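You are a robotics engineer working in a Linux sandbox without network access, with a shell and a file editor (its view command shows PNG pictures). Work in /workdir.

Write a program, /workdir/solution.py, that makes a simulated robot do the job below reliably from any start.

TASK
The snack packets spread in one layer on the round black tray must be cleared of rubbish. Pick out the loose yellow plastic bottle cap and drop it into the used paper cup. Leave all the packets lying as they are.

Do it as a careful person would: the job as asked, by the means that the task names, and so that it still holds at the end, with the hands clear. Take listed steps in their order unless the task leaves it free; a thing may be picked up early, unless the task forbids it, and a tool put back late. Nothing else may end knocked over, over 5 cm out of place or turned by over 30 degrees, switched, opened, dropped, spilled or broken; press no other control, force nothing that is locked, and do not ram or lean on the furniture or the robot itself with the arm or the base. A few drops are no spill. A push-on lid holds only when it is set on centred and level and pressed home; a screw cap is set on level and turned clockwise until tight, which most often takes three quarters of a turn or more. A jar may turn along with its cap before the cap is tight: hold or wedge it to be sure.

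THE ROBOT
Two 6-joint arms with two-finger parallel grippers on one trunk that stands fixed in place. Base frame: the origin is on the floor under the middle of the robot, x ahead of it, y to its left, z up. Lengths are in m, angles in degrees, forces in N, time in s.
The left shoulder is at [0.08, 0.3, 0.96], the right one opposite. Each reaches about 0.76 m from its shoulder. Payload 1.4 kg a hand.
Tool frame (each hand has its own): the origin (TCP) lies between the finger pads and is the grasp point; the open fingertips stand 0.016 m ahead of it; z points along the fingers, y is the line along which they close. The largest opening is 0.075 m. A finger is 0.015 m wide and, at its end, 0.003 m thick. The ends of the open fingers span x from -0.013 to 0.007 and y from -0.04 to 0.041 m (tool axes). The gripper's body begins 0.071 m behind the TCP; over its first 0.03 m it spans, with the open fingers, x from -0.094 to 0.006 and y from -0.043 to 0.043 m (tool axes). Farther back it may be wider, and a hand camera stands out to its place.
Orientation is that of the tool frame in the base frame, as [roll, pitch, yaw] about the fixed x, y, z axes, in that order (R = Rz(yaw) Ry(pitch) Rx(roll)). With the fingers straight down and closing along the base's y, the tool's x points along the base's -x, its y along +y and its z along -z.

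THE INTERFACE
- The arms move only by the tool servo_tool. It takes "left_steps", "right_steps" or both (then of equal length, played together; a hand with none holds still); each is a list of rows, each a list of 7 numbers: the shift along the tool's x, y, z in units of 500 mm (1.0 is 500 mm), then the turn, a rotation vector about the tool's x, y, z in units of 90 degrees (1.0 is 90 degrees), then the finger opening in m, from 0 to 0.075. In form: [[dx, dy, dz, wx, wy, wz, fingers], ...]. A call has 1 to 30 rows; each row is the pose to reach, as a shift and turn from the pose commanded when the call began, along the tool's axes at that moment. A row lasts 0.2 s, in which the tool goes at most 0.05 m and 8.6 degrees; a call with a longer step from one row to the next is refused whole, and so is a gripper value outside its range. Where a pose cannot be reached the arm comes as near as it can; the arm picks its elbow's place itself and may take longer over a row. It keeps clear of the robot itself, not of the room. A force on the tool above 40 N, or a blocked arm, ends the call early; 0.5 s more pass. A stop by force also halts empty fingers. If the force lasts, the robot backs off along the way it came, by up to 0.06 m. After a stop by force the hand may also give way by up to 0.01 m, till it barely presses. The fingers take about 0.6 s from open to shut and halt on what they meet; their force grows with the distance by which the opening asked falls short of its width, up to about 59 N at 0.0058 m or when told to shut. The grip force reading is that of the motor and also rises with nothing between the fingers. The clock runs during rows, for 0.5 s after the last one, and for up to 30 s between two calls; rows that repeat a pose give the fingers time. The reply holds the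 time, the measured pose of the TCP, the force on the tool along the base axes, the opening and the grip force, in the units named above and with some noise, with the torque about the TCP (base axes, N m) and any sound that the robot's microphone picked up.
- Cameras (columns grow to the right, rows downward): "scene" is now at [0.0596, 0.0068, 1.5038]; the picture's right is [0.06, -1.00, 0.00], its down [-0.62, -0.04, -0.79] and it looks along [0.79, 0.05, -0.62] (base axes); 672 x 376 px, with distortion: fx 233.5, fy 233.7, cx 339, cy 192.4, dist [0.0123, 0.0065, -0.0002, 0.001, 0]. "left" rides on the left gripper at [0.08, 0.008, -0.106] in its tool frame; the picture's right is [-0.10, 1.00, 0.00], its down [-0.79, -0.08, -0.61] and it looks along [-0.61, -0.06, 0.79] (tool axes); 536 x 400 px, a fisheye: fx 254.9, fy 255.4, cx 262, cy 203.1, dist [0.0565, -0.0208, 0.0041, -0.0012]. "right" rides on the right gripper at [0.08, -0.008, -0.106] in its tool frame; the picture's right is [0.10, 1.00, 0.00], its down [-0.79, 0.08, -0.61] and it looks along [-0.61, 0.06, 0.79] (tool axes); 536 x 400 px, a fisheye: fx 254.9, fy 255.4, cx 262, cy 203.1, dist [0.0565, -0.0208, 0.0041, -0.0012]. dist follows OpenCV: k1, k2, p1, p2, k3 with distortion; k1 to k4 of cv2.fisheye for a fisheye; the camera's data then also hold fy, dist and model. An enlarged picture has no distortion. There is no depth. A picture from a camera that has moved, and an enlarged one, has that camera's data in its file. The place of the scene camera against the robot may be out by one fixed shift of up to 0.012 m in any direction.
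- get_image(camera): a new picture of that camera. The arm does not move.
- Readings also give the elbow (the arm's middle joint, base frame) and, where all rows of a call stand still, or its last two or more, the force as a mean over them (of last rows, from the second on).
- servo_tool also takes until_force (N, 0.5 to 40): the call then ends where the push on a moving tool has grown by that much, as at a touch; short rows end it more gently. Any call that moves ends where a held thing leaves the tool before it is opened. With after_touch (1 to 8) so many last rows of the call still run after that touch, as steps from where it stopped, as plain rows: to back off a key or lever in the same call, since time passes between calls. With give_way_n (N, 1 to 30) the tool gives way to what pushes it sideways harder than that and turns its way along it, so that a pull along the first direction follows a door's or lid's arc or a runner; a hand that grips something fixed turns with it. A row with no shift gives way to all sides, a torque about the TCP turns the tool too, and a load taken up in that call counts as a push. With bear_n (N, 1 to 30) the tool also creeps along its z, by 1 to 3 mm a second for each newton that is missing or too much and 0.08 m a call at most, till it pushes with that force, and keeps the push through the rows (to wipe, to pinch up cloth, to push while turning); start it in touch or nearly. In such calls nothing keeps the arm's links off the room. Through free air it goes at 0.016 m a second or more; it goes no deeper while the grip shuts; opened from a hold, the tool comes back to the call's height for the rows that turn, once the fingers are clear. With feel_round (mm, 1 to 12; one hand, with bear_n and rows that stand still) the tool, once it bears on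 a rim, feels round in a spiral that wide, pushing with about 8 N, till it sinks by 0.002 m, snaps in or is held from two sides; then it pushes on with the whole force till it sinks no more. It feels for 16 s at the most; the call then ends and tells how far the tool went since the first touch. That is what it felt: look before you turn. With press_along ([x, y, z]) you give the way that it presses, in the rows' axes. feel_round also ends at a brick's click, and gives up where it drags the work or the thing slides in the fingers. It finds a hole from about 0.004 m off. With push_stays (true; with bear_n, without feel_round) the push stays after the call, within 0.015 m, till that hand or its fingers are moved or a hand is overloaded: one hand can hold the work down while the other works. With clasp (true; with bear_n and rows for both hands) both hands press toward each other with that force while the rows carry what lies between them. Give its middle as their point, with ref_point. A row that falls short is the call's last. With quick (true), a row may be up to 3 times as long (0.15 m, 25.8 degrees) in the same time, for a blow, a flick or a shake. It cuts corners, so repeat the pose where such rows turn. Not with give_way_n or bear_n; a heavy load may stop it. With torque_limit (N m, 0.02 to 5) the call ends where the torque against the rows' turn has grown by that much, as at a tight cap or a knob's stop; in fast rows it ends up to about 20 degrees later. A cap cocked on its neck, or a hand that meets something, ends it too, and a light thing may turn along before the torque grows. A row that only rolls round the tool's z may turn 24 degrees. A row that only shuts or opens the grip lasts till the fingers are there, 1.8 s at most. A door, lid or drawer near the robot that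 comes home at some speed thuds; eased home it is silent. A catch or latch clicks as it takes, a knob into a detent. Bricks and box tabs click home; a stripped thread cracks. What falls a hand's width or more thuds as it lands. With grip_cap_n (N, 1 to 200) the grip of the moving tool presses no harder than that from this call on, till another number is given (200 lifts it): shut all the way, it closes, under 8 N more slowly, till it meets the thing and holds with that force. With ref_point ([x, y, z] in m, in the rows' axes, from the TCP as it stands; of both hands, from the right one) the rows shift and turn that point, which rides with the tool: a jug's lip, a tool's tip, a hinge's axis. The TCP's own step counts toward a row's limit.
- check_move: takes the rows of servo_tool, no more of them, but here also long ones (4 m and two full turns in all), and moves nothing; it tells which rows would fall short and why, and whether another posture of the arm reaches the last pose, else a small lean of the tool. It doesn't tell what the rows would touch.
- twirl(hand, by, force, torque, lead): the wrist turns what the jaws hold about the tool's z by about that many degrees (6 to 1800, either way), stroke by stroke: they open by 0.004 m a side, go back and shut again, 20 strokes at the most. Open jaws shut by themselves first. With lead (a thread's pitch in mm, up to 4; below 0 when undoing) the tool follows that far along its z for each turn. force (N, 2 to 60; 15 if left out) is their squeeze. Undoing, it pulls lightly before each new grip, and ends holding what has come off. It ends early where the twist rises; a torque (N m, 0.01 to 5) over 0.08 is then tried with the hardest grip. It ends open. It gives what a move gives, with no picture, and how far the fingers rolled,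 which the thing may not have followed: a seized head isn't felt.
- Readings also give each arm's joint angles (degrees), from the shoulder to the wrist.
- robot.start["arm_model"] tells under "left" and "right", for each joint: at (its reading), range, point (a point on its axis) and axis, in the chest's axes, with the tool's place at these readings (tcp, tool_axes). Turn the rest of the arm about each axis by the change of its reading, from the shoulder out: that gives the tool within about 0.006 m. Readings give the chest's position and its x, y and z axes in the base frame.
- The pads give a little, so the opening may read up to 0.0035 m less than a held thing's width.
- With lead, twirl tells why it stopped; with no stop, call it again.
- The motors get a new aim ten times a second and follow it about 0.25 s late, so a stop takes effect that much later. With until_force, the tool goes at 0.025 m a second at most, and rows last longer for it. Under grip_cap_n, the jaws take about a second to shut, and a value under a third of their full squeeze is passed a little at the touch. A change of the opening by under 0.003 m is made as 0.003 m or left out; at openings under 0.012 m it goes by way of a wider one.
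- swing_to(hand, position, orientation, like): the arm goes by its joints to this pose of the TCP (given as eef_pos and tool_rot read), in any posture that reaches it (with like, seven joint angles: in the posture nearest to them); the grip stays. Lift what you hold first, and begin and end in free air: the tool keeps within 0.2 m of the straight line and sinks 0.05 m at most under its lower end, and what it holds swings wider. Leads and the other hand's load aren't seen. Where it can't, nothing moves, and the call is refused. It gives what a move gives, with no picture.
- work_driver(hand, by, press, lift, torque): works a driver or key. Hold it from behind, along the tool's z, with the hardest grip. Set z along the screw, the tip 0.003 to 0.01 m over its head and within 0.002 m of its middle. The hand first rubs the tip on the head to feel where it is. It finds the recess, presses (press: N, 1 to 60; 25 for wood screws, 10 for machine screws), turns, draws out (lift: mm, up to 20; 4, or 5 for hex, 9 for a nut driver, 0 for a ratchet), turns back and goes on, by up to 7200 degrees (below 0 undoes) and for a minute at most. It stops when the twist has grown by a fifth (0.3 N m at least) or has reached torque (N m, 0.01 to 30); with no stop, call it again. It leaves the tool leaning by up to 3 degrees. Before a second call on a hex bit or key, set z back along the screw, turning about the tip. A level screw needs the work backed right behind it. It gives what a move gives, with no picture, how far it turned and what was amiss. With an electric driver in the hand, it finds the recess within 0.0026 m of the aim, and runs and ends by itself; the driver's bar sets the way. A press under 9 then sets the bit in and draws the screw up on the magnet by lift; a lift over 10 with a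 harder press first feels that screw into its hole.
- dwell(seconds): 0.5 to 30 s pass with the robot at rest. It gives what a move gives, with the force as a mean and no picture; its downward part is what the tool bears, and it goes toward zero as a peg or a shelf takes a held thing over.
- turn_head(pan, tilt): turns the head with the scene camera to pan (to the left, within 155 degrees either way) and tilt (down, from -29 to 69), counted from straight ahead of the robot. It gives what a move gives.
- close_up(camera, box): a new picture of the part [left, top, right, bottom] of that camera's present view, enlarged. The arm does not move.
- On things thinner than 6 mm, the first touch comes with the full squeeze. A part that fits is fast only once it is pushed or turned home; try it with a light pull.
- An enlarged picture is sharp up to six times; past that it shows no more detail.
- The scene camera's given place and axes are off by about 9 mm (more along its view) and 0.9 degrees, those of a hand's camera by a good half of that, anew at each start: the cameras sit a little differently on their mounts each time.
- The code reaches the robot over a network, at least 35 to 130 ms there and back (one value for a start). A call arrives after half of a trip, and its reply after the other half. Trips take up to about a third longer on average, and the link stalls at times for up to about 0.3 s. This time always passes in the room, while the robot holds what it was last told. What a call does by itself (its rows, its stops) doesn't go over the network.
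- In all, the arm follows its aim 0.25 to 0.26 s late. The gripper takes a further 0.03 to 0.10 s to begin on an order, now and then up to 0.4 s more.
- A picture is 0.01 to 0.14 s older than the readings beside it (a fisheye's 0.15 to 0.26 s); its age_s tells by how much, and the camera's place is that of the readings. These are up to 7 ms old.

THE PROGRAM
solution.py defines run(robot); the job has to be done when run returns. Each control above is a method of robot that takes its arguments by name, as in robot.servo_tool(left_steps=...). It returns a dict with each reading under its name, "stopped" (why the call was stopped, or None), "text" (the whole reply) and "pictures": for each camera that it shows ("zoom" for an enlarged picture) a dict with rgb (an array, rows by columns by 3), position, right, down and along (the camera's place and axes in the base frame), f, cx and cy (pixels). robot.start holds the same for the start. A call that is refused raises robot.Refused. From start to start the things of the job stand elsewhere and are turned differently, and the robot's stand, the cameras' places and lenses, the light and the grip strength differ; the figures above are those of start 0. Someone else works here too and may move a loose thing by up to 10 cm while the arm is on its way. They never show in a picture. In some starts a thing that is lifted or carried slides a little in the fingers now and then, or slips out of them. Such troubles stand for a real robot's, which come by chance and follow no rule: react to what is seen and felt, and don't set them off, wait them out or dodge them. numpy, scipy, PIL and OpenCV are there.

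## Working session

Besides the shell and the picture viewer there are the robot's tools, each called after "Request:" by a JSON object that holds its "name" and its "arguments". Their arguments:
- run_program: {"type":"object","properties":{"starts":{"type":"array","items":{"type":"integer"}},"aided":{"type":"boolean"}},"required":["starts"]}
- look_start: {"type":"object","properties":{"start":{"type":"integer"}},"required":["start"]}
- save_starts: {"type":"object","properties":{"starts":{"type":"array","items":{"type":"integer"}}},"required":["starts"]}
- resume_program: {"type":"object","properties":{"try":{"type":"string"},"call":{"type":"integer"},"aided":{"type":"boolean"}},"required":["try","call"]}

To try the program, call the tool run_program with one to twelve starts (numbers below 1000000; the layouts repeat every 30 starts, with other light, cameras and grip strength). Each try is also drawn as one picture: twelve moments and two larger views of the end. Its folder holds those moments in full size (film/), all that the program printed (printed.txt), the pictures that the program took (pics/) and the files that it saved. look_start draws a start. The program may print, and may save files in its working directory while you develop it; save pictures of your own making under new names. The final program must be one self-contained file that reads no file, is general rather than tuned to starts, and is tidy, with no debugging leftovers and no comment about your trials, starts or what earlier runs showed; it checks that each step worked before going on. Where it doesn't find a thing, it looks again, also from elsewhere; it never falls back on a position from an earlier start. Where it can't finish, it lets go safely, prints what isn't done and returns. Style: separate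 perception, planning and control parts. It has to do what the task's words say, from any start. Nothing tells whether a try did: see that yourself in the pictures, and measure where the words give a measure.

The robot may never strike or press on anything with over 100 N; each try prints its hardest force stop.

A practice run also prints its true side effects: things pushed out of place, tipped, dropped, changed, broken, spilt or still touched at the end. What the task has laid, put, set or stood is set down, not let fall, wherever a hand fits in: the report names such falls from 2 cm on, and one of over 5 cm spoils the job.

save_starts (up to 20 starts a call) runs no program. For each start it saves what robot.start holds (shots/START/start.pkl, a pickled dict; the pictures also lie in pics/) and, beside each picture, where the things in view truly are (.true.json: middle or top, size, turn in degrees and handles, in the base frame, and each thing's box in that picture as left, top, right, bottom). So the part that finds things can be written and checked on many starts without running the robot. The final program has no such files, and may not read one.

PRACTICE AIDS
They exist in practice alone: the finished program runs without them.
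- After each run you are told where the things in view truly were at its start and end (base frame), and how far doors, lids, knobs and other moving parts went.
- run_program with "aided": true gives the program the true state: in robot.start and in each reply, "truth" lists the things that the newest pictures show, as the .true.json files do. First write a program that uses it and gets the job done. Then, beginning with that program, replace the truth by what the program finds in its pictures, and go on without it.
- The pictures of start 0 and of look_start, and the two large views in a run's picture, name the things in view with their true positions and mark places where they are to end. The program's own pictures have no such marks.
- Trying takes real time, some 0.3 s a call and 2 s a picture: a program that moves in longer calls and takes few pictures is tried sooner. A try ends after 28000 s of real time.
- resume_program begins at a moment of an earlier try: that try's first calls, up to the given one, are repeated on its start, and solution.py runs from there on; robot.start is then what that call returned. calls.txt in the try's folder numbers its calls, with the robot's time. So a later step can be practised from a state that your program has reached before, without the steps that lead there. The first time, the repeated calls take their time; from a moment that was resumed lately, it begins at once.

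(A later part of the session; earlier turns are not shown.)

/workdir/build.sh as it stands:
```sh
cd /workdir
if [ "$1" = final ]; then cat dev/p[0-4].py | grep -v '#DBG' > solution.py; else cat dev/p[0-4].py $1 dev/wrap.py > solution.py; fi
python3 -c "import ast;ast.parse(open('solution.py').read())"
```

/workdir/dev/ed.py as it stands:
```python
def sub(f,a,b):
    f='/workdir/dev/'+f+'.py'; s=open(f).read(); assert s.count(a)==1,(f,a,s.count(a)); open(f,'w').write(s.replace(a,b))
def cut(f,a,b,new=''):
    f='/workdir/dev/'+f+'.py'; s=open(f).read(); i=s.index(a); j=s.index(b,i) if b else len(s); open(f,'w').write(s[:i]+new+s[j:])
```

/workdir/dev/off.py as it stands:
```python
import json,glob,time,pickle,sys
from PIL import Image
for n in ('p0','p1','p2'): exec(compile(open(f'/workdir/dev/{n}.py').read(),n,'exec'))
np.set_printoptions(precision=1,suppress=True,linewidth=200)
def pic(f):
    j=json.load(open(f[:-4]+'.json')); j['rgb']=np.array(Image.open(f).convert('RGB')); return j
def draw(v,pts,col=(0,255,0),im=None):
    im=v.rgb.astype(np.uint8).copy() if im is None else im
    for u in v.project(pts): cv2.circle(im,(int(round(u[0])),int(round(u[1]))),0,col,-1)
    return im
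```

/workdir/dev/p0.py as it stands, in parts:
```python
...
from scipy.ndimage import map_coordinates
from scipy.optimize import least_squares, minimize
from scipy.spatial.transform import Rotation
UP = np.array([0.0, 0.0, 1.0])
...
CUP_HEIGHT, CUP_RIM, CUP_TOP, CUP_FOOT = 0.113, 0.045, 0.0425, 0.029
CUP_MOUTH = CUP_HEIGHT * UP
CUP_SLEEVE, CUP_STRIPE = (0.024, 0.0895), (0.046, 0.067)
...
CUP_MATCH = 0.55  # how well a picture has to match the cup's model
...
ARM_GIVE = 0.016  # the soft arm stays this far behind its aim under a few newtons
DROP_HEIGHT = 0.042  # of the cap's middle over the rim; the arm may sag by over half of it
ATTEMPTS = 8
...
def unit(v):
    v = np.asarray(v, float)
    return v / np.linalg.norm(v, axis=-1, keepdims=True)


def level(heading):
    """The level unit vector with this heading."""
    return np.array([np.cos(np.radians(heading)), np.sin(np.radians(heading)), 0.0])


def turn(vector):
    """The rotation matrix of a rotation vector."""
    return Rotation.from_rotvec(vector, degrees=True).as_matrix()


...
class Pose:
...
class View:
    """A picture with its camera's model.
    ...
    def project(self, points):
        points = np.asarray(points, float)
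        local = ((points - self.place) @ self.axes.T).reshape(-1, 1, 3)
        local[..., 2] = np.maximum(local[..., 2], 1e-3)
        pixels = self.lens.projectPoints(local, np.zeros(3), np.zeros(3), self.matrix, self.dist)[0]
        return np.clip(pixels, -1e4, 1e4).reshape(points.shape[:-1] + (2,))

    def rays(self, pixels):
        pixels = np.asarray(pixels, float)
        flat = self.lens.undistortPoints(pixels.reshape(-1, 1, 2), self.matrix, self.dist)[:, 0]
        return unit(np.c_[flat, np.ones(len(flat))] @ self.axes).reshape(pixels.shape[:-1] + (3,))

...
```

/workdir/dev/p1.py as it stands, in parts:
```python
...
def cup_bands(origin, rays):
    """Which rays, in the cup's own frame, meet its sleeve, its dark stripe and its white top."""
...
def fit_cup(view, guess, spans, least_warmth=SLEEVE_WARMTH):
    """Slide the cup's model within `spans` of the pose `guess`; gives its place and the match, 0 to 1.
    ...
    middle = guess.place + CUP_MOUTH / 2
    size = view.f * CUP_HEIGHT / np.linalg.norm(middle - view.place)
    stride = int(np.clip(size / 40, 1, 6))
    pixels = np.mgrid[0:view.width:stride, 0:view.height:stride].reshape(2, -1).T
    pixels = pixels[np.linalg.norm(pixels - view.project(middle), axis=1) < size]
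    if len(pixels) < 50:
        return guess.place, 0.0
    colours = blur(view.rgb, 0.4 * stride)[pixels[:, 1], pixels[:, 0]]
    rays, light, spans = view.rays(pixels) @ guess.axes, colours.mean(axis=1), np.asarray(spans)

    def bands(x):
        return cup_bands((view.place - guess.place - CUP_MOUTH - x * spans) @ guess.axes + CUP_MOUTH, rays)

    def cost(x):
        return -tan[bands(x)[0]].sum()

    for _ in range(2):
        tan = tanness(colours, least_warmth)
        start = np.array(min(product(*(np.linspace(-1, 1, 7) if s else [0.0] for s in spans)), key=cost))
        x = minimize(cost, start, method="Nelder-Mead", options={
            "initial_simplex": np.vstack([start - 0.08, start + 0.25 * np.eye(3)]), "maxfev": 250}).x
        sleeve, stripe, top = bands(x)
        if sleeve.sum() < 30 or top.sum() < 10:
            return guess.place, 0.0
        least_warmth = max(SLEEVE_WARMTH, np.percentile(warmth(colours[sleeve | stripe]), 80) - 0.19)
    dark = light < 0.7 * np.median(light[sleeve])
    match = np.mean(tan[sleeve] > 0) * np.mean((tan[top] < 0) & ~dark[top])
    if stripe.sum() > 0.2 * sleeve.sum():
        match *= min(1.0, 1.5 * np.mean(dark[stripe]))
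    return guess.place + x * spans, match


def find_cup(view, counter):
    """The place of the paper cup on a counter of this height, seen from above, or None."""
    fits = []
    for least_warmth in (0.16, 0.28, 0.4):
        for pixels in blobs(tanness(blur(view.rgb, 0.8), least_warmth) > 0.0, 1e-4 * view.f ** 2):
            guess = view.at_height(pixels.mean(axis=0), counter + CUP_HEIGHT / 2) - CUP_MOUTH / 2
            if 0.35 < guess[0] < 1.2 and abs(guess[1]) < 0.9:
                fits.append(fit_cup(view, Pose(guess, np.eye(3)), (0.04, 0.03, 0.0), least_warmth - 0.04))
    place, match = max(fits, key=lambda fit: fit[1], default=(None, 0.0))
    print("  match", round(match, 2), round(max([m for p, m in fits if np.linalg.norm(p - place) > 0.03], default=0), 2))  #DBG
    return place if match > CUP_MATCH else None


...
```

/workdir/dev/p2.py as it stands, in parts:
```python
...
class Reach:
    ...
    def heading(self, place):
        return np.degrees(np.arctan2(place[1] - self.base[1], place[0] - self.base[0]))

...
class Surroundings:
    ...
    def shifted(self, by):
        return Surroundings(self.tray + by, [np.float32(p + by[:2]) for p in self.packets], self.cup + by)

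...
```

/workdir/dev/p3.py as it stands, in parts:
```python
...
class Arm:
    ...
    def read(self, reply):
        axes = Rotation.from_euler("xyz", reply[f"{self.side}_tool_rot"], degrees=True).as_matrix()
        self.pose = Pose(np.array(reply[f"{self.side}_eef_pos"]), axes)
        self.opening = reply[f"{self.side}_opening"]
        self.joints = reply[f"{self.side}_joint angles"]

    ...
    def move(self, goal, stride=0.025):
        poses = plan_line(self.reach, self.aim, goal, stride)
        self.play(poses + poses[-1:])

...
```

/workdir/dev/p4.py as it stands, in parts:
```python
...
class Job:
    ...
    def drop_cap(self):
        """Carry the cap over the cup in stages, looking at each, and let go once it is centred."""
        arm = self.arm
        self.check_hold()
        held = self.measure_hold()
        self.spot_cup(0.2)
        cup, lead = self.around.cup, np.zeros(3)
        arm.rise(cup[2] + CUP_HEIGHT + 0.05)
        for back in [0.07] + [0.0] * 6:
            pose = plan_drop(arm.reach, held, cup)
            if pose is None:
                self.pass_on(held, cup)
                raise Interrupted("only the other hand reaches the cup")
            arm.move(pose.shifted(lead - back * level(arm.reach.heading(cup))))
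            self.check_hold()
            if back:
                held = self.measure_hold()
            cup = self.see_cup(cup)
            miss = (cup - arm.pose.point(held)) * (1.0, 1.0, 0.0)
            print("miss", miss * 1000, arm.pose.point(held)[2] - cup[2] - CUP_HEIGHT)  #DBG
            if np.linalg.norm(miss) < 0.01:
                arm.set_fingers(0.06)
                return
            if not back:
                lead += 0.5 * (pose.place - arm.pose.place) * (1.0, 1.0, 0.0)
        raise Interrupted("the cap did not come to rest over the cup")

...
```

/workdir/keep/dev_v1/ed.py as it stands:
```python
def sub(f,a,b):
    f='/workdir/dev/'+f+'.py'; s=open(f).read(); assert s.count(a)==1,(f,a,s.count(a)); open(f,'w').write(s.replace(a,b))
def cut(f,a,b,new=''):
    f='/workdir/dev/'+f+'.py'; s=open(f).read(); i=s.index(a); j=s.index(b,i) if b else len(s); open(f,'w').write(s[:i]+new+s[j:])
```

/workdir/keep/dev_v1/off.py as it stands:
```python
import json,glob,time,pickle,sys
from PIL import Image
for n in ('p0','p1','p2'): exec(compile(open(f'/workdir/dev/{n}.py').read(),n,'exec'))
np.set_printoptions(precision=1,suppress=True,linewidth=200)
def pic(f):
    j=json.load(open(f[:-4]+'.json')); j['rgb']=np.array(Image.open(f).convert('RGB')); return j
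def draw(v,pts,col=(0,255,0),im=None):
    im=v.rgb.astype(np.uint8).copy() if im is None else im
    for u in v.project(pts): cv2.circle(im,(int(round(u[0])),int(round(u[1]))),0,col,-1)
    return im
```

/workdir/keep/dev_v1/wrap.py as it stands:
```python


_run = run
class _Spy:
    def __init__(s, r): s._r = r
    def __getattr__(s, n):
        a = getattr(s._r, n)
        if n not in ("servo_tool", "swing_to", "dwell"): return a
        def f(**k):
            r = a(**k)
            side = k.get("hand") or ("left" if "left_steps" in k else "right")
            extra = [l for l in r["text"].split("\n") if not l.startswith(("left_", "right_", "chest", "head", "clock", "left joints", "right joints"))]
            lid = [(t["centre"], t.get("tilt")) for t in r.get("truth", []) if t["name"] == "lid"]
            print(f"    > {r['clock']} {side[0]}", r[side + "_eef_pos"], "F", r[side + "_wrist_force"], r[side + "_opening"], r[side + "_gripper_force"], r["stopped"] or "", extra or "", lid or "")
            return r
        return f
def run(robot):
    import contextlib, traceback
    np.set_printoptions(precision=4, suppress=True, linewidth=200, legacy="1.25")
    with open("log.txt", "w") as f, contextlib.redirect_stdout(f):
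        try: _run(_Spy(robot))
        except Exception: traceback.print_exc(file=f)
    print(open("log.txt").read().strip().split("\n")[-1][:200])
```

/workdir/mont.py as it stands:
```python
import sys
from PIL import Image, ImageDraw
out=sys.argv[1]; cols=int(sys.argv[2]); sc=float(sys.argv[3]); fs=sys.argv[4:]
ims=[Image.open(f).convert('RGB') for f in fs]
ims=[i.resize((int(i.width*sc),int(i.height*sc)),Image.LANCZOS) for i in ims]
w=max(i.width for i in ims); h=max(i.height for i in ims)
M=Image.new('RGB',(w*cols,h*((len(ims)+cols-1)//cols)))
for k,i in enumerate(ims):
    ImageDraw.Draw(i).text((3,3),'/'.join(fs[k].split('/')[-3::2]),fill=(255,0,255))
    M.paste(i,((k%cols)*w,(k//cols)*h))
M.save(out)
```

View /workdir/v28.png

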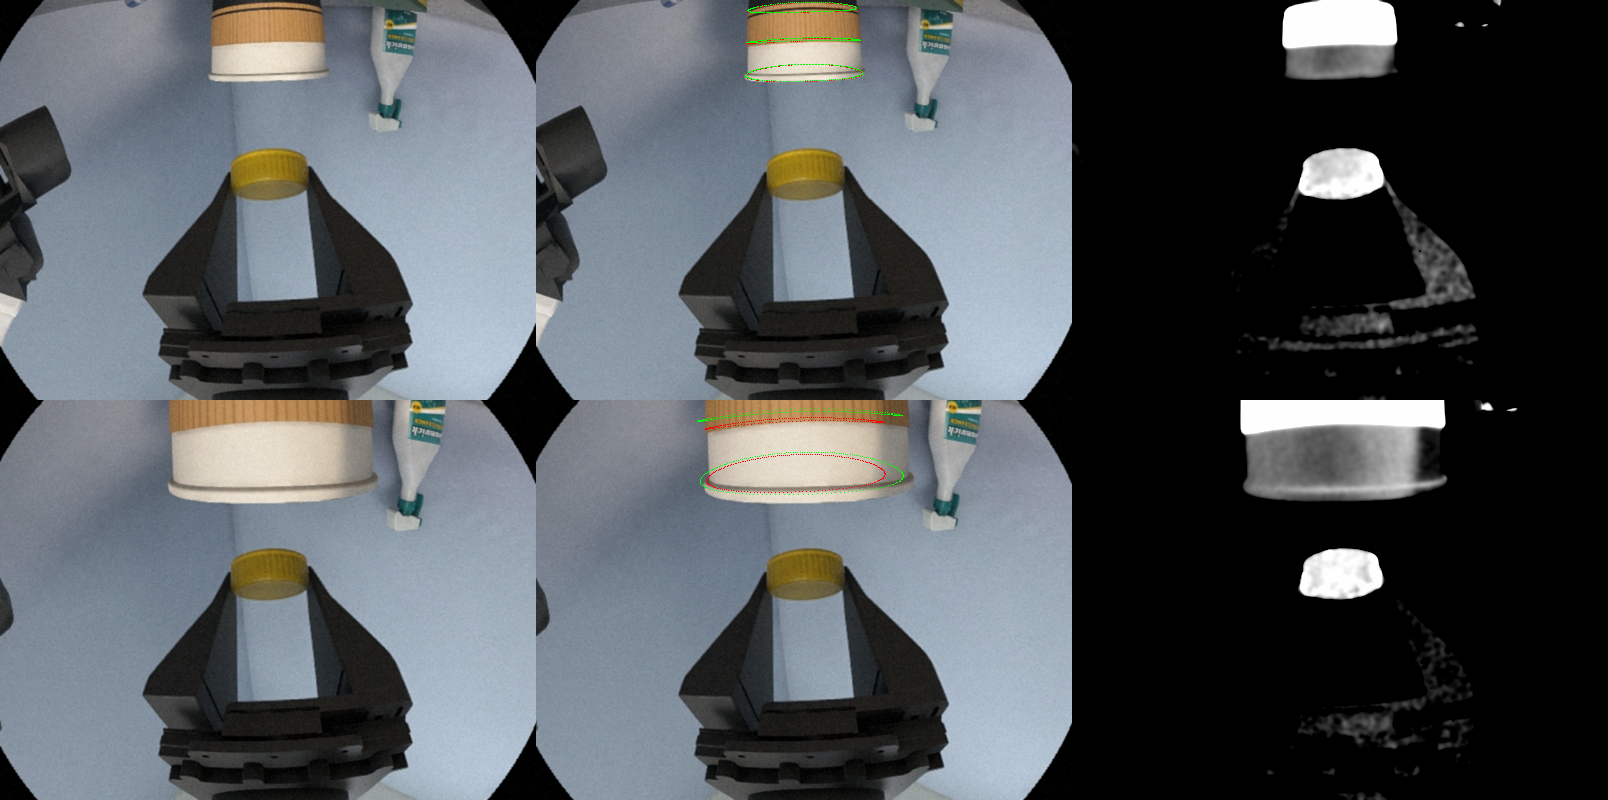

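```bash
cd /workdir && cat > dev/t29.py <<'E'
exec(open('/workdir/dev/off.py').read())
np.set_printoptions(precision=4)
d='runs/028_start32/pics/'; sh=np.array([-4.8,2.4,6.5])/1000; c=[0.9273,0.9998,1.0694]
sw=turn(UP*-24); ax=sw@turn([3.9,1.9,0])@sw.T
v=View(pic(d+'098_left.png'),sh,c); g=np.array([0.6758,-0.1467,0.9031])
middle=g+CUP_MOUTH/2; size=v.f*CUP_HEIGHT/np.linalg.norm(middle-v.place); print(size,v.project(middle),v.place)
_m=minimize
def minimize(cost,start,**k):
    r=_m(cost,start,**k); print('start',start,cost(start),'->',r.x,r.fun,r.nfev,'zero',cost(np.zeros(3)))
    from scipy.optimize import differential_evolution as de
    q=de(cost,[(-1,1)]*3,seed=1,polish=False); print('   global',q.x,q.fun,q.nfev)
    return r
print(fit_cup(v,Pose(g,ax),(.035,.035,.025)))
E
python3 dev/t29.py; for d in runs/02[78]_*; do echo "$d $(grep -e '^cup' -e '^miss' $d/log.txt | sed 's/  */ /g' | cut -c1-32 | tr '\n' ' ')"; done
```

```text
237.5078729476764 [251.4802 -64.6322] [ 0.5833 -0.0792  0.9995]
start [0.     0.     0.3333] -221.28558 -> [-0.0389  0.1012  0.2528] -243.83546447753906 88 zero -101.0
   global [-0.0239  0.0833  0.2106] -245.607177734375 855
start [ 0.6667 -0.6667  0.    ] -120.0 -> [ 0.3037 -0.3185  0.1133] -181.307373046875 106 zero -97.84306
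   global [0.0235 0.0494 0.1521] -203.5854034423828 1035
(array([ 0.6864, -0.1578,  0.9059]), np.float64(0.9893842887473461))
runs/027_start1212 cup [ 0.6264 -0.1926 0.903 ] 0.9 miss [ 58.41 -43.6866 -0. ] 0.05 cup [ 0.6276 -0.1931 0.9047] 0.9 miss [ 3.9784 -2.8843 -0. ] 0.05 
runs/027_start2106 cup [ 0.6189 -0.1518 0.9105] 0.9 miss [ 58.163 -48.7593 -0. ] 0.0 cup [ 0.6211 -0.1523 0.9114] 0.9 miss [ 3.5665 -3.3443 -0. ] 0.04 
runs/027_start31337 cup [ 0.6622 -0.1472 0.9177] 0.9 miss [ 42.1389 -39.6886 -0. ] 0. cup [ 0.6671 -0.1491 0.9214] 0.9 miss [ 4.0736 -4.1328 -0. ] 0.04 
runs/027_start424234 cup [ 0.6715 -0.1523 0.9215] 0.9 miss [ 59.8732 -45.7859 -0. ] 0. cup [ 0.6693 -0.1514 0.9206] 0.9 miss [-1.9742 -1.4726 -0. ] 0.05 
runs/027_start555555 cup [ 0.6709 -0.1508 0.911 ] 0.9 miss [ 59.0535 -46.8167 -0. ] 0. cup [ 0.6701 -0.1502 0.9118] 0.9 miss [ 1.0796 -3.39 -0. ] 0.0467 
runs/027_start63 cup [ 0.6728 -0.145 0.9069] 0.94 miss [ 55.8841 -43.8895 -0. ] 0. cup [ 0.6756 -0.1473 0.9091] 0.9 miss [ 2.3905 -4.749 -0. ] 0.050 
runs/028_start30 cup [ 0.6766 -0.1541 0.9083] 0.9 miss [ 64.5175 -52.238 -0. ] 0.0 cup [ 0.6718 -0.1499 0.9096] 0.9 miss [-5.8465 1.5633 -0. ] 0.052 
runs/028_start31 cup [ 0.6726 -0.1525 0.9063] 0.9 miss [ 63.8442 -46.3815 -0. ] 0. cup [ 0.6697 -0.1534 0.8981] 0.9 miss [-2.9618 -1.6687 -0. ] 0.05 
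runs/028_start32 cup [ 0.6758 -0.1467 0.9031] 0.9 miss [ 67.4152 -44.0489 -0. ] 0. cup [ 0.7037 -0.1659 0.9064] 1.0 miss [ 31.7022 -18.9681 -0. ] 0. cup [ 0.6825 -0.1454 0.9176] 0.9 miss [78.6187 16.8086 -0. ] 0.03 cup [ 0.6751 -0.151 0.9299] 0.95 miss [-6.8556 -5.6092 -0. ] 0.03 
runs/028_start33 cup [ 0.6712 -0.1439 0.9071] 0.9 miss [ 56.0929 -40.1934 -0. ] 0. cup [ 0.6755 -0.1424 0.9058] 0.9 miss [ 5.1212 0.5412 -0. ] 0.051 
runs/028_start34 cup [ 0.6683 -0.1483 0.921 ] 0.9 miss [ 50.8677 -41.3337 -0. ] 0. 
runs/028_start35 cup [ 0.6706 -0.1494 0.9147] 0.9 miss [ 61.7798 -43.6968 -0. ] 0. cup [ 0.6727 -0.1468 0.9155] 0.9 miss [ 3.1585 1.9351 -0. ] 0.049 
runs/028_start37 cup [ 0.6581 -0.155 0.9378] 0.96 miss [ 59.0066 -75.7779 -0. ] 0. cup [ 0.6768 -0.1486 0.9389] 0.9 miss [19.7565 4.2527 -0. ] 0.050 cup [ 0.675 -0.1411 0.9389] 0.96 miss [ 0.9157 10.3298 -0. ] 0.04 cup [ 0.6777 -0.1433 0.9407] 0.9 miss [ 2.6497 -1.5371 -0. ] 0.04 
runs/028_start38 cup [ 0.6653 -0.1499 0.9157] 0.9 miss [ 44.8391 -41.2455 -0. ] 0. cup [ 0.669 -0.1522 0.9168] 0.99 miss [ 2.845 -6.2742 -0. ] 0.047 
```

```bash
cd /workdir && cat > dev/cupset.py <<'E'
# the hand pictures on which the cup was fitted, with the logged result
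def cupset(pattern):
    out=[]
    num=lambda l:np.array(l[l.index('[')+1:l.index(']')].split(),float)
    for d in sorted(glob.glob(pattern)):
        try: log=open(d+'/log.txt').read().split('\n')
        except FileNotFoundError: continue
        files={s:[(f,np.array(json.load(open(f[:-4]+'.json'))['position'])) for f in sorted(glob.glob(d+f'/pics/*_{s}.png'))] for s in ('left','right')}
        sh={}; cast={}; side=None; prev=''; tcp=None; err=np.zeros(3)
        for l in log:
            if l.startswith('    > '): side={'l':'left','r':'right'}[l.split()[2]]; tcp=np.array(l[l.index('[')+1:l.index(']')].split(','),float)
            if l.startswith('shift'): sh[side]=num(l)/1000
            if l.startswith('cast') and prev.startswith('cap'): cast[side]=num(l)
            if l.startswith('cap [') and tcp[2]<0.97: err=num(l[l.index(']')+1:])
            if l.startswith('cup [') and side in cast:
                best=None
                for f,p in files[side]:
                    j=json.load(open(f[:-4]+'.json')); A=np.array([j['right'],j['down'],j['along']])
                    y=0.008 if side=='left' else -0.008; s=1 if side=='left' else -1
                    C=np.array([[-0.1*s,1,0],[-.79,-.08*s,-.61],[-.61,-.06*s,.79]]); t=p-A.T@C@np.array([.08,y,-.106])
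                    e=np.linalg.norm(t-tcp)
                    if best is None or e<=best[0]+3e-4: best=(e,f)
                if best[0]<0.012: out.append(dict(f=best[1],sh=sh[side],cast=cast[side],cup=num(l),match=float(l.split()[-1]),err=err if np.linalg.norm(err)<9 else np.zeros(3),tcp=tcp))
            prev=l
    return out
E
cat > dev/t30.py <<'E'
exec(open('/workdir/dev/off.py').read()); exec(open('/workdir/dev/cupset.py').read())
S=cupset('runs/02[2-8]_*'); pickle.dump(S,open('dev/cupset.pkl','wb')); print(len(S))
ims=[]
for s in S:
    if s['f'][5:8] in('026','027','028') and np.linalg.norm((s['tcp']-s['cup'])[:2])<0.05:
        im=np.array(Image.open(s['f']).convert('RGB'))[:200,110:430].copy(); cv2.putText(im,s['f'][5:].split('/')[0],(2,195),0,.45,(255,0,0)); ims.append(im)
while len(ims)%6: ims.append(ims[0]*0)
Image.fromarray(np.vstack([np.hstack(ims[i:i+6]) for i in range(0,len(ims),6)])).resize((1440,len(ims)//6*150)).save('v30.png')
E
python3 dev/t30.py
```

```text
117
```

View /workdir/v30.png

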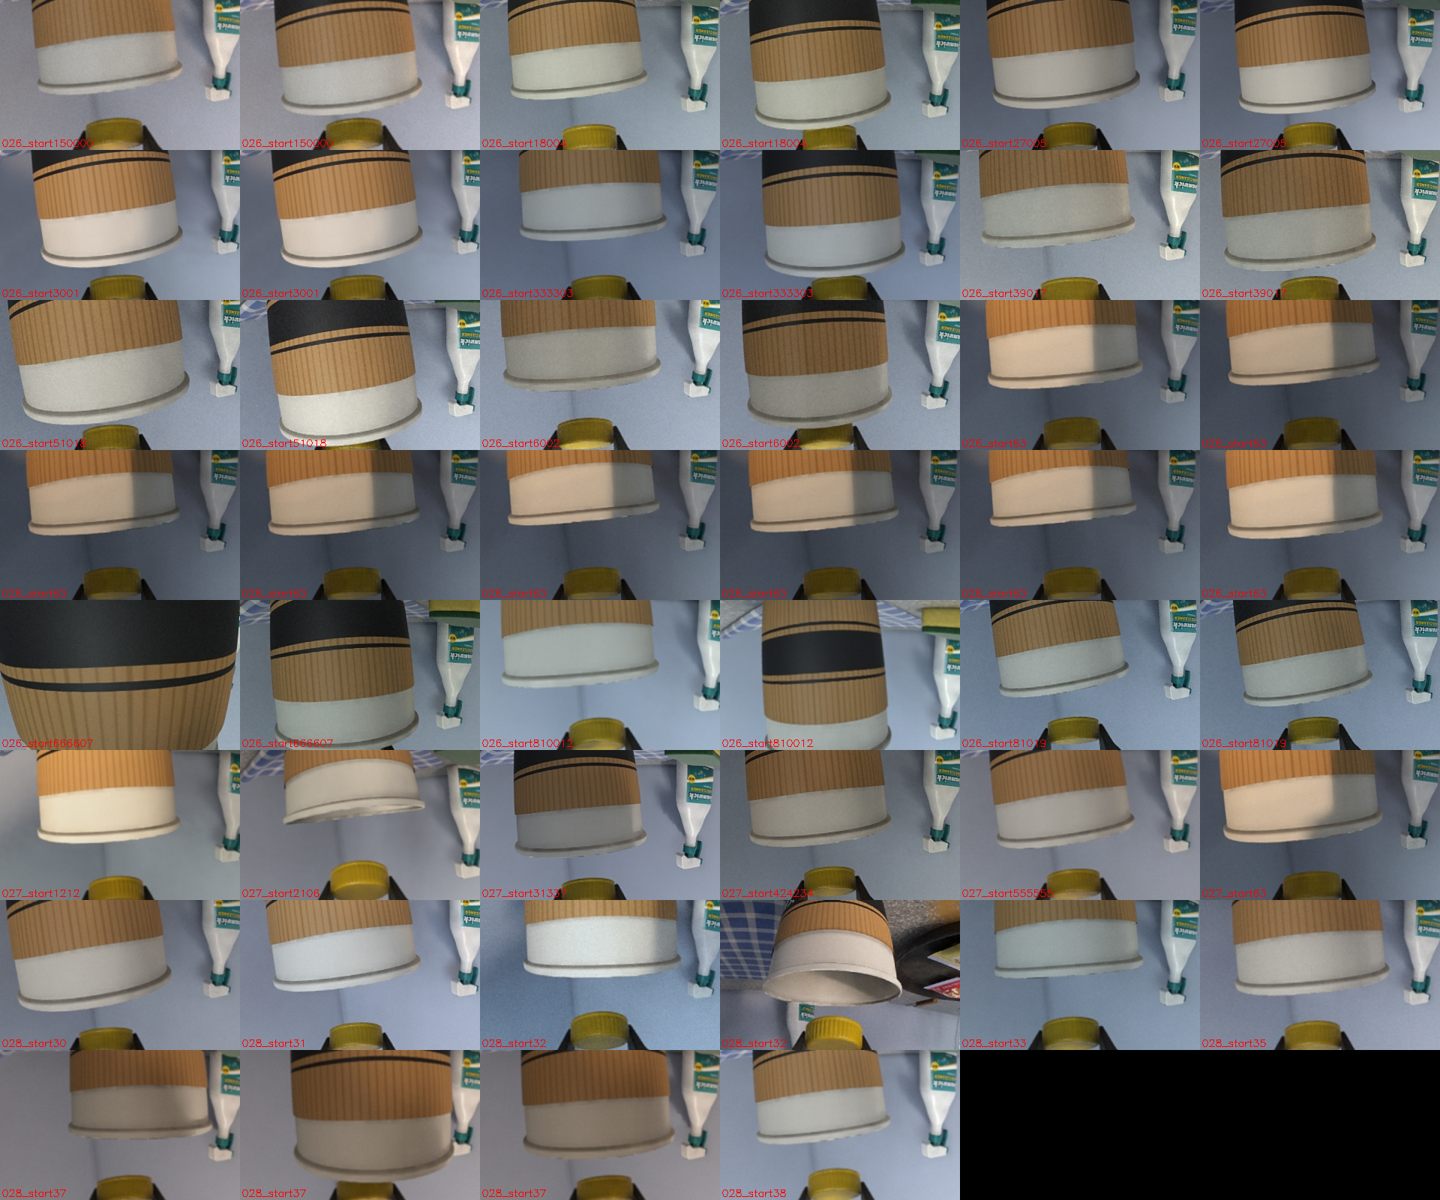

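```bash
cd /workdir && diff <(sed -n '/def drop_cap/,/def pass_on/p' keep/dev_v2/p4.py) <(sed -n '/def drop_cap/,/def pass_on/p' dev/p4.py); for d in runs/02[1-8]_*; do echo -n "${d#runs/0}: $(grep -e '^miss' $d/log.txt | awk '{printf "%d ", $NF*1000}') | "; done | sed 's/_start/_/g' | fold -w 200
```

```text
8,11c8,10
<         if np.linalg.norm(cup - arm.pose.place) < 0.25:
<             arm.rise(cup[2] + CUP_HEIGHT + 0.05)
<         for back, height in [(0.07, 0.045), (0.0, 0.04)] + [(0.0, 0.025)] * 5:
<             pose = plan_drop(arm.reach, held, cup, height)
---
>         arm.rise(cup[2] + CUP_HEIGHT + 0.05)
>         for back in [0.07] + [0.0] * 6:
>             pose = plan_drop(arm.reach, held, cup)
22c21
<             if height < 0.03 and np.linalg.norm(miss) < 0.01:
---
>             if np.linalg.norm(miss) < 0.01:
21_34: 36 47 23 47 46 26  | 21_35: 52 47 35  | 21_40: 48 45 27  | 21_41: 51 49 33  | 22_36:  | 22_42:  | 22_45:  | 22_47: 25 42 22  | 23_120008: 41 47 31  | 23_15016: 53 46 28  | 23_240009: 36 38 39  
| 23_306: 57 44 31  | 23_33003: 44 48 11  | 23_450010: 43 46 32  | 23_4513: 51 34 40  | 23_60007: 40 41 27 7  | 23_720011: 41 49 35  | 23_9014: 49 44 30  | 23_912: 54 48 26  | 23_990015: 45 45 26  | 2
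4_43: 38 35 39 19 41  | 24_48: 37 48 43  | 24_49: 43 48 40  | 24_60: 40 52 41  | 24_62: 47 54 34  | 25_63:  | 25_64: 36 50 38  | 25_65: 39  | 25_67: 43  | 25_68: 47 49 35  | 25_69: 40 39 47  | 26_1500
00: 44 47 37  | 26_18004: 39 49 37  | 26_27005: 39 47 40  | 26_3001: 46 47 42  | 26_333303: 43 51 35  | 26_39017: 41 49 40  | 26_51018: 37 48 28  | 26_6002: 50 50 34  | 26_63: 44 45 44 45 44 46 45 46 
 | 26_666607: 39 45 34 17  | 26_810012: 52 53 4  | 26_81019: 43 46 41  | 27_1212: 51 53  | 27_2106: 46 48  | 27_31337: 42 42  | 27_424234: 34 50  | 27_555555: 35 46  | 27_63: 39 50  | 28_30: 37 52  | 
28_31: 45 56  | 28_32: 46 50 37 31  | 28_33: 40 51  | 28_34: 36  | 28_35: 37 49  | 28_37: 27 50 44 46  | 28_38: 38 47  | 
```

```bash
cd /workdir && python3 -c "import scipy;print(scipy.__version__)"; cat > dev/t31.py <<'E'
exec(open('/workdir/dev/off.py').read())
from multiprocessing import Pool
S=[s for s in pickle.load(open('dev/cupset.pkl','rb'))]
def one(a):
    i,s=a; rng=np.random.default_rng(i); P=pic(s['f']); sw=turn(UP*(-24 if 'left' in s['f'] else 0)); ax=sw@turn(s['err'])@sw.T
    v=View(P,s['sh'],s['cast']); g=s['cup']
    if '028_start32/pics/098' in s['f']: g=np.array([.6758,-.1467,.9071])
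    res=[]; t=time.process_time()
    for k in range(5): res.append(fit_cup(v,Pose(g+rng.uniform(-1,1,3)*(.018,.018,.012),ax),(.035,.035,.025)))
    t=(time.process_time()-t)/5
    ref=np.median([r[0] for r in res],axis=0); e=[np.linalg.norm((r[0]-ref)[:2])*1000 for r in res]
    near=ref+CUP_SLEEVE[1]*UP+unit((v.place-ref)*(1,1,0))*0.04; row=v.project(near)[1]; thin=[]
    if np.linalg.norm((s['tcp']-ref)[:2])<0.05:
        for strip in (30,15):
            c=int(max(0,row-strip)); Q=dict(P,rgb=P['rgb'][c:],cy=P['cy']-c)
            p,m=fit_cup(View(Q,s['sh'],s['cast']),Pose(g+rng.uniform(-1,1,3)*(.01,.01,.008),ax),(.035,.035,.025))
            thin.append(np.linalg.norm((p-ref)[:2])*1000 if m>CUP_MATCH else 99)
    return s['f'],max(e),min(r[1] for r in res),thin,t,np.linalg.norm((ref-g)[:2])*1000
with Pool(4) as p: R=p.map(one,list(enumerate(S)))
print('bad pictures',[(r[0][5:],round(r[2],2)) for r in R if r[2]<CUP_MATCH]); R=[r for r in R if r[2]>=CUP_MATCH]
print('spread',np.percentile([r[1] for r in R],[50,90,97,100]),'vs log',np.percentile([r[5] for r in R],[50,90,97,100]),'time',round(np.mean([r[4] for r in R]),2),'match',round(min(r[2] for r in R),2))
T=np.array([r[3] for r in R if r[3]]); print('thin',np.percentile(T,[50,80,90,97,100],axis=0).T)
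E
python3 dev/t31.py
python3 - <<'E'
exec(open('dev/ed.py').read())
sub('p0','import least_squares, minimize','import differential_evolution, least_squares')
s=open('dev/p1.py').read()
i=s.index("        start = np.array(min(product("); j=s.index("        sleeve, stripe, top = bands(x)")
s=s[:i]+"        x = differential_evolution(cost, [(-1, 1)] * 3, maxiter=40, popsize=12, seed=0, polish=False).x\n"+s[j:]
open('dev/p1.py','w').write(s)
E
grep -c minimize dev/p?.py; python3 dev/t31.py
```

```text
1.16.1
bad pictures [('026_start63/pics/121_left.png', np.float64(0.33))]
spread [ 1.8  6.9 16.3 28.8] vs log [ 1.3  9.3 13.3 28. ] time 0.05 match 0.88
thin [[ 1.7  5.   7.9 24.5 31.1]
 [10.7 29.  49.9 99.  99. ]]
dev/p0.py:0
dev/p1.py:0
dev/p2.py:0
dev/p3.py:0
dev/p4.py:0
bad pictures [('026_start63/pics/121_left.png', np.float64(0.41))]
spread [1.5 3.1 3.8 4.2] vs log [ 1.1  8.5 11.8 21.1] time 0.09 match 0.88
thin [[ 0.9  2.3  3.1  5.1  7.2]
 [ 1.7  4.2 14.8 99.  99. ]]
```

```bash
cd /workdir && cat >> dev/t31.py <<'E'
print('far from log',[(r[0][5:].replace('/pics/',' ')[:-9],round(r[5])) for r in R if r[5]>7])
print('thin bad',[(r[0][5:].replace('/pics/',' ')[:-9],np.round(r[3])) for r in R if r[3] and max(r[3])>8])
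E
python3 dev/t31.py | tail -2; sed -i 's/stripe\]), 80) - 0.19)/stripe]), 92) - 0.2)/' dev/p1.py; grep -n '92) - 0.2' dev/p1.py; python3 dev/t31.py; time python3 dev/t26.py
```

```text
far from log [('024_start43 100', 21), ('025_start63 132', 10), ('025_start63 160', 9), ('025_start63 160', 12), ('025_start63 174', 8), ('025_start67 052', 10), ('026_start63 053', 10), ('026_start63 104', 13), ('026_start63 104', 9), ('026_start63 104', 11), ('026_start63 087', 8), ('026_start63 155', 10), ('026_start63 053', 12), ('026_start666607 052', 19), ('028_start32 159_', 8)]
thin bad [('026_start51018 056', array([ 2., 10.])), ('026_start63 053', array([ 2., 99.])), ('026_start63 104', array([ 1., 99.])), ('026_start63 104', array([ 0., 99.])), ('026_start63 053', array([ 0., 99.])), ('026_start666607 055', array([ 1., 99.])), ('028_start37 122', array([ 2., 99.])), ('028_start37 124', array([ 2., 20.]))]
240:        least_warmth = max(SLEEVE_WARMTH, np.percentile(warmth(colours[sleeve | stripe]), 92) - 0.2)
bad pictures []
spread [1.4 3.  4.1 8.7] vs log [ 1.1  9.  11.6 21.9] time 0.09 match 0.87
thin [[ 1.1  2.3  3.1  4.   7.4]
 [ 1.3  3.1  5.2 16.9 99. ]]
far from log [('024_start43 100', 22), ('025_start63 132', 10), ('025_start63 160', 9), ('025_start63 160', 10), ('025_start63 174', 8), ('025_start67 052', 10), ('026_start63 053', 10), ('026_start63 104', 13), ('026_start63 104', 8), ('026_start63 104', 11), ('026_start63 121', 11), ('026_start63 087', 9), ('026_start63 155', 11), ('026_start63 053', 12), ('026_start666607 052', 17), ('028_start32 159_', 8)]
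thin bad [('026_start51018 056', array([ 2., 10.])), ('026_start666607 055', array([ 2., 99.])), ('028_start37 122', array([ 3., 99.])), ('028_start37 124', array([ 1., 15.]))]
023_start120008 | 0.95 [-3.  2. -0.] | 0.93 1 | 0.94 2 || 0.94/0.28 0 || 0.88/0.26 0 || 0.97/0.33 1
023_start15016 | 0.98 [-4.  3.  1.] | 0.98 2 | 0.97 0 || 0.95/0.25 0 || 0.91/0.27 0 || 0.96/0.18 0
023_start240009 | 0.97 [-3.  0. -1.] | 0.95 3 | 0.98 1 || 0.93/0.25 1 || 0.86/0.31 1 || 0.95/0.38 0
023_start306 | 0.95 [-4.  2.  2.] | 0.97 2 | 0.97 1 || 0.95/0.26 0 || 0.91/0.27 0 || 0.97/0.12 1
023_start33003 | 0.95 [-1.  3.  1.] | 0.92 1 | 0.98 1 || 0.97/0.14 3 || 0.91/0.31 4 || 0.93/0.14 3
023_start450010 | 0.95 [-2.  1.  1.] | 0.95 2 | 0.96 0 || 0.96/0.28 1 || 0.92/0.24 0 || 0.97/0.13 1
023_start4513 | 0.99 [ 1. -1. -0.] | 0.99 0 | 0.99 1 || 0.93/0.15 0 || 0.89/0.32 0 || 0.95/0.11 0
023_start60007 | 0.95 [ 2. -1. -1.] | 0.94 0 | 0.94 0 || 0.94/0.16 0 || 0.93/0.28 1 || 0.96/0.34 0
023_start720011 | 0.94 [-0.  1. -1.] | 0.94 2 | 0.95 1 || 0.93/0.16 1 || 0.88/0.29 1 || 0.95/0.34 1
023_start9014 | 0.97 [-1.  1.  1.] | 0.98 1 | 0.96 0 || 0.95/0.14 0 || 0.93/0.21 0 || 0.96/0.31 0
023_start912 | 0.93 [-1.  3.  2.] | 0.92 1 | 0.93 2 || 0.93/0.27 1 || 0.9/0.28 0 || 0.96/0.16 1
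023_start990015 | 0.96 [-3.  2.  0.] | 0.97 0 | 0.96 0 || 0.95/0.16 0 || 0.92/0.15 0 || 0.96/0.33 0
026_start150000 | 0.97 [-1.  1.  1.] | 0.93 3 | 0.97 1 || 0.94/0.25 0 || 0.8/0.22 0 || 0.98/0.14 0
026_start18004 | 0.96 [ 1.  2. -1.] | 0.95 2 | 0.96 1 || 0.95/0.16 0 || 0.92/0.28 0 || 0.97/0.15 0
026_start27005 | 0.97 [-0.  0.  1.] | 0.96 1 | 0.97 1 || 0.94/0.16 0 || 0.92/0.16 1 || 0.97/0.37 0
026_start3001 | 0.96 [-1.  2.  2.] | 0.95 2 | 0.96 3 || 0.94/0.15 0 || 0.93/0.26 1 || 0.95/0.38 0
026_start333303 | 0.96 [ 1. -1.  1.] | 0.94 1 | 0.95 2 || 0.94/0.16 1 || 0.89/0.27 1 || 0.97/0.16 1
026_start39017 | 0.94 [3. 0. 0.] | 0.91 0 | 0.95 1 || 0.96/0.32 0 || 0.9/0.29 0 || 0.97/0.12 0
026_start51018 | 0.92 [-2.  1.  0.] | 0.92 1 | 0.92 0 || 0.94/0.16 0 || 0.9/0.27 0 || 0.97/0.29 0
026_start6002 | 0.93 [-0.  1.  2.] | 0.93 2 | 0.92 1 || 0.96/0.25 0 || 0.93/0.22 1 || 0.97/0.24 0
026_start63 | 0.96 [  8.  -6. -13.] | 0.97 2 | 0.98 2 || 0.92/0.23 0 || 0.91/0.23 1 || 0.94/0.3 0
026_start666607 | 0.91 [ 2. -0. -2.] | 0.89 3 | 0.92 1 || 0.95/0.32 1 || 0.9/0.3 1 || 0.97/0.12 0
026_start810012 | 0.97 [-1.  4.  1.] | 0.91 1 | 0.97 1 || 0.94/0.33 0 || 0.87/0.32 1 || 0.97/0.12 0
026_start81019 | 0.94 [-0. -1.  1.] | 0.93 1 | 0.95 0 || 0.96/0.25 0 || 0.93/0.25 0 || 0.97/0.38 0
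real	3m53.209s
user	7m39.090s
sys	0m0.522s
```

```bash
cd /workdir && python3 - <<'E'
exec(open('dev/ed.py').read())
sub('p1','''    rays, light, spans = view.rays(pixels) @ guess.axes, colours.mean(axis=1), np.asarray(spans)

    def bands(x):
        return cup_bands((view.place - guess.place - CUP_MOUTH - x * spans) @ guess.axes + CUP_MOUTH, rays)

    def cost(x):
        return -tan[bands(x)[0]].sum()
''','''    rays, light = view.rays(pixels) @ guess.axes, colours.mean(axis=1)
    bounds = [(-span, span) for span in spans]

    def bands(shift):
        return cup_bands((view.place - guess.place - CUP_MOUTH - shift) @ guess.axes + CUP_MOUTH, rays)

    def cost(shift):
        return -tan[bands(shift)[0]].sum()
''')
sub('p1','''        x = differential_evolution(cost, [(-1, 1)] * 3, maxiter=40, popsize=12, seed=0, polish=False).x
        sleeve, stripe, top = bands(x)
''','''        shift = differential_evolution(cost, bounds, maxiter=40, popsize=12, atol=1.0, seed=0, polish=False).x
        sleeve, stripe, top = bands(shift)
''')
sub('p1','return guess.place + x * spans, match','return guess.place + shift, match')
sub('p1','> 0.0, 1e-4 * view.f ** 2)','> 0.0, 3e-4 * view.f ** 2)')
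sub('p0','''DROP_HEIGHT = 0.042  # of the cap's middle over the rim; the arm may sag by over half of it''','''DROP_HEIGHT = 0.036  # of the cap's middle over the rim: room to sag, with the sleeve still in view''')
sub('p4','''            arm.move(pose.shifted(lead - back * level(arm.reach.heading(cup))))''','''            arm.move(pose.shifted(lead + back * (0.15 * UP - level(arm.reach.heading(cup)))))''')
E
python3 dev/t31.py | grep -v 'far from'; time python3 dev/t26.py | awk '{print $1,$(NF-7),$(NF-6),$(NF-4),$(NF-3),$(NF-1),$NF}' | paste - -; grep -v -e '  lag' runs/026_start666607/log.txt | grep -A16 -m1 '^cup' | cut -c1-150;  python3 mont.py m.png 4 0.7 runs/026_start666607/pics/0{49,5?}_left.png
```

```text
bad pictures []
spread [1.4 3.  4.5 8.8] vs log [ 1.   8.9 11.4 21.9] time 0.09 match 0.87
thin [[ 1.3  2.7  3.3  3.8  7.5]
 [ 1.4  3.3  5.8 16.3 99. ]]
thin bad [('026_start3001 056', array([5., 8.])), ('026_start51018 056', array([ 2., 10.])), ('026_start666607 055', array([ 1., 99.])), ('026_start666607 057', array([4., 9.])), ('028_start37 122', array([ 3., 99.])), ('028_start37 124', array([ 2., 15.]))]
023_start120008 0.93/0.28 0 0.88/0.26 0 0.97/0.12 0	023_start15016 0.95/0.26 0 0.91/0.29 0 0.95/0.1 0
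023_start240009 0.92/0.24 0 0.86/0.31 1 0.95/0.12 1	023_start306 0.94/0.26 0 0.91/0.27 0 0.97/0.12 0
023_start33003 0.97/0.14 3 0.91/0.31 3 0.93/0.11 3	023_start450010 0.97/0.28 0 0.92/0.25 0 0.97/0.13 1
023_start4513 0.93/0.27 0 0.88/0.3 0 0.94/0.11 0	023_start60007 0.94/0.29 0 0.93/0.27 1 0.95/0.12 0
023_start720011 0.93/0.16 1 0.88/0.33 1 0.95/0.12 1	023_start9014 0.96/0.15 0 0.94/0.28 0 0.95/0.32 1
023_start912 0.93/0.26 1 0.9/0.28 0 0.96/0.12 1	023_start990015 0.95/0.16 0 0.91/0.16 0 0.95/0.33 1
026_start150000 0.94/0.24 0 0.8/0.21 1 0.97/0.2 0	026_start18004 0.95/0.2 0 0.91/0.25 0 0.97/0.15 0
026_start27005 0.94/0.16 0 0.92/0.16 1 0.98/0.13 0	026_start3001 0.94/0.15 0 0.94/0.26 0 0.94/0.12 0
026_start333303 0.94/0.16 1 0.89/0.27 1 0.98/0.15 0	026_start39017 0.96/0.32 0 0.9/0.3 1 0.97/0.12 0
026_start51018 0.94/0.23 0 0.9/0.26 0 0.97/0.12 1	026_start6002 0.96/0.25 0 0.93/0.21 1 0.97/0.23 0
026_start63 0.94/0.14 0 0.91/0.25 0 0.94/0.12 0	026_start666607 0.96/0.32 0 0.9/0.31 0 0.98/0.12 0
026_start810012 0.94/0.33 0 0.87/0.32 1 0.97/0.12 0	026_start81019 0.96/0.24 0 0.93/0.24 0 0.97/0.11 0
cup [ 0.6526 -0.1455  0.9355] 0.94
miss [ 22.5325 -41.5794  -0.    ] 0.039663393460908955
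    > 47.6 l [0.6405, -0.1346, 1.0995] F [-10.1, 7.3, -3.2] 0.0398 15.3   
cup [ 0.6898 -0.1589  0.9378] 0.98
miss [ 38.9254 -16.7062  -0.    ] 0.04538839008706551
    > 49.5 l [0.6779, -0.1527, 1.084] F [-5.9, 3.7, -0.7] 0.0398 14.9   
cup [ 0.674  -0.1385  0.9378] 0.89
miss [-14.7131  21.8385  -0.    ] 0.03426013027673079
    > 51.1 l [0.6653, -0.1353, 1.074] F [3.8, -3.5, -1.0] 0.0398 14.6   
cup [ 0.6756 -0.1435  0.9407] 0.95
miss [-0.3755 -0.7927 -0.    ] 0.017685819973854197
    > 52.8 l [0.6653, -0.1354, 1.0739] F [3.7, -3.8, -0.7] 0.0598 0.1  ['heard: thud'] 
    > 54.2 l [0.6499, -0.1251, 1.1158] F [3.3, -4.5, 0.3] 0.0598 0.1   
    > 57.7 l [0.4409, 0.3012, 1.1304] F [2.3, -0.4, 0.9] 0.0598 0.0   
    > 58.5 l [0.4411, 0.3005, 1.1305] F [-0.1, -0.4, 0.3] 0.0598 0.2   
  match 0.97 0.16
head cup [ 0.6898 -0.1462  0.9311]
real	1m41.082s
user	3m17.791s
sys	0m0.349s
Traceback (most recent call last):
  File "/workdir/mont.py", line 4, in <module>
    ims=[Image.open(f).convert('RGB') for f in fs]
         ~~~~~~~~~~^^^
FileNotFoundError: [Errno 2] No such file or directory: 'runs/026_start666607/pics/049_left.png'
```

View /workdir/m.png

```text
The path /workdir/m.png does not exist. Please provide a valid path.
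```

```bash
cd /workdir && ls runs/026_start666607/pics/0[45]?_left.png; python3 mont.py m.png 4 0.7 $(ls runs/026_start666607/pics/*_left.png | tail -4); grep -v -e '  lag' runs/026_start666607/log.txt | grep -B8 -m1 '^cup' | cut -c1-150; grep -e bias -e 'head cup' runs/026_start666607/log.txt; grep -A12 -m1 '^cup' runs/026_start666607/log.txt | grep lag
```

```text
runs/026_start666607/pics/042_left.png
runs/026_start666607/pics/048_left.png
runs/026_start666607/pics/050_left.png
runs/026_start666607/pics/052_left.png
runs/026_start666607/pics/055_left.png
runs/026_start666607/pics/057_left.png
    > 38.0 l [0.6982, 0.1516, 0.953] F [2.8, -0.6, 1.8] 0.0398 14.9   
    > 39.9 l [0.6626, 0.1601, 1.0174] F [-6.7, 1.6, -2.5] 0.0398 15.0   
cap [0.6706 0.1578 0.9999] [-0.4 -2.  -0.4] [0.5 0.2 3.1] (0.88, 0.58, 'U')
  match 0.98 0.15
head cup [ 0.6876 -0.1474  0.9311]
    > 42.8 l [0.6184, 0.1703, 1.0812] F [1.0, -1.2, -2.1] 0.0398 14.9   
    > 45.8 l [0.6191, -0.0964, 1.0885] F [-4.5, 3.4, -0.9] 0.0398 15.6   
cap [ 0.6349 -0.1073  1.0835] [-21.5 -47.7 -20.3] [ 0.2 -0.3  3.5] (0.92, 0.56, 'U')
cup [ 0.6526 -0.1455  0.9355] 0.94
head cup [ 0.6704 -0.1647  0.9115]
bias [17.8245  3.3699 22.6119] tray [ 0.0444 -0.0131 -0.004 ]
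head cup [ 0.6876 -0.1474  0.9311]
head cup [ 0.6898 -0.1462  0.9311]
      lag [-1.7  3.3  5.6] [-0.4 -0.2  0.1]
      lag [-2.   0.2  2.4] [ 0.3  0.4 -0.2]
      lag [  0.6  -3.3 -11.3] [ 0.4  0.3 -0.1]
```

View /workdir/m.png

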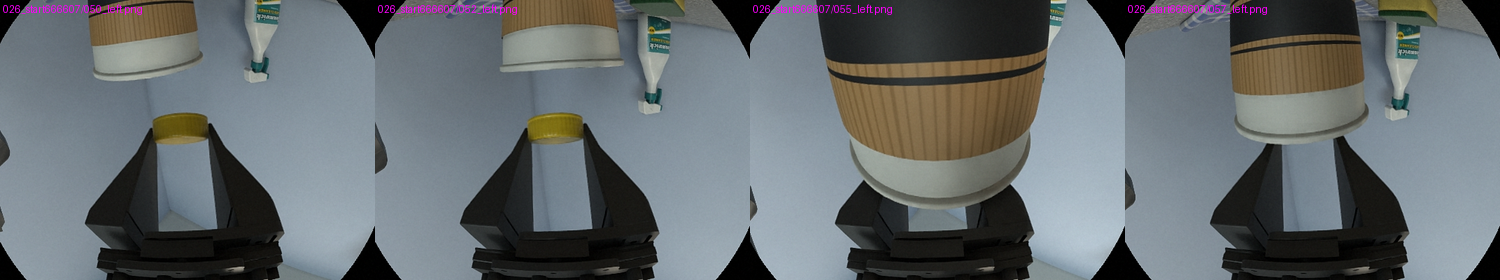

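```bash
cd /workdir && sh build.sh && mkdir -p keep/dev_v4 && cp dev/p*.py keep/dev_v4/ && echo ok
```

```text
ok
```

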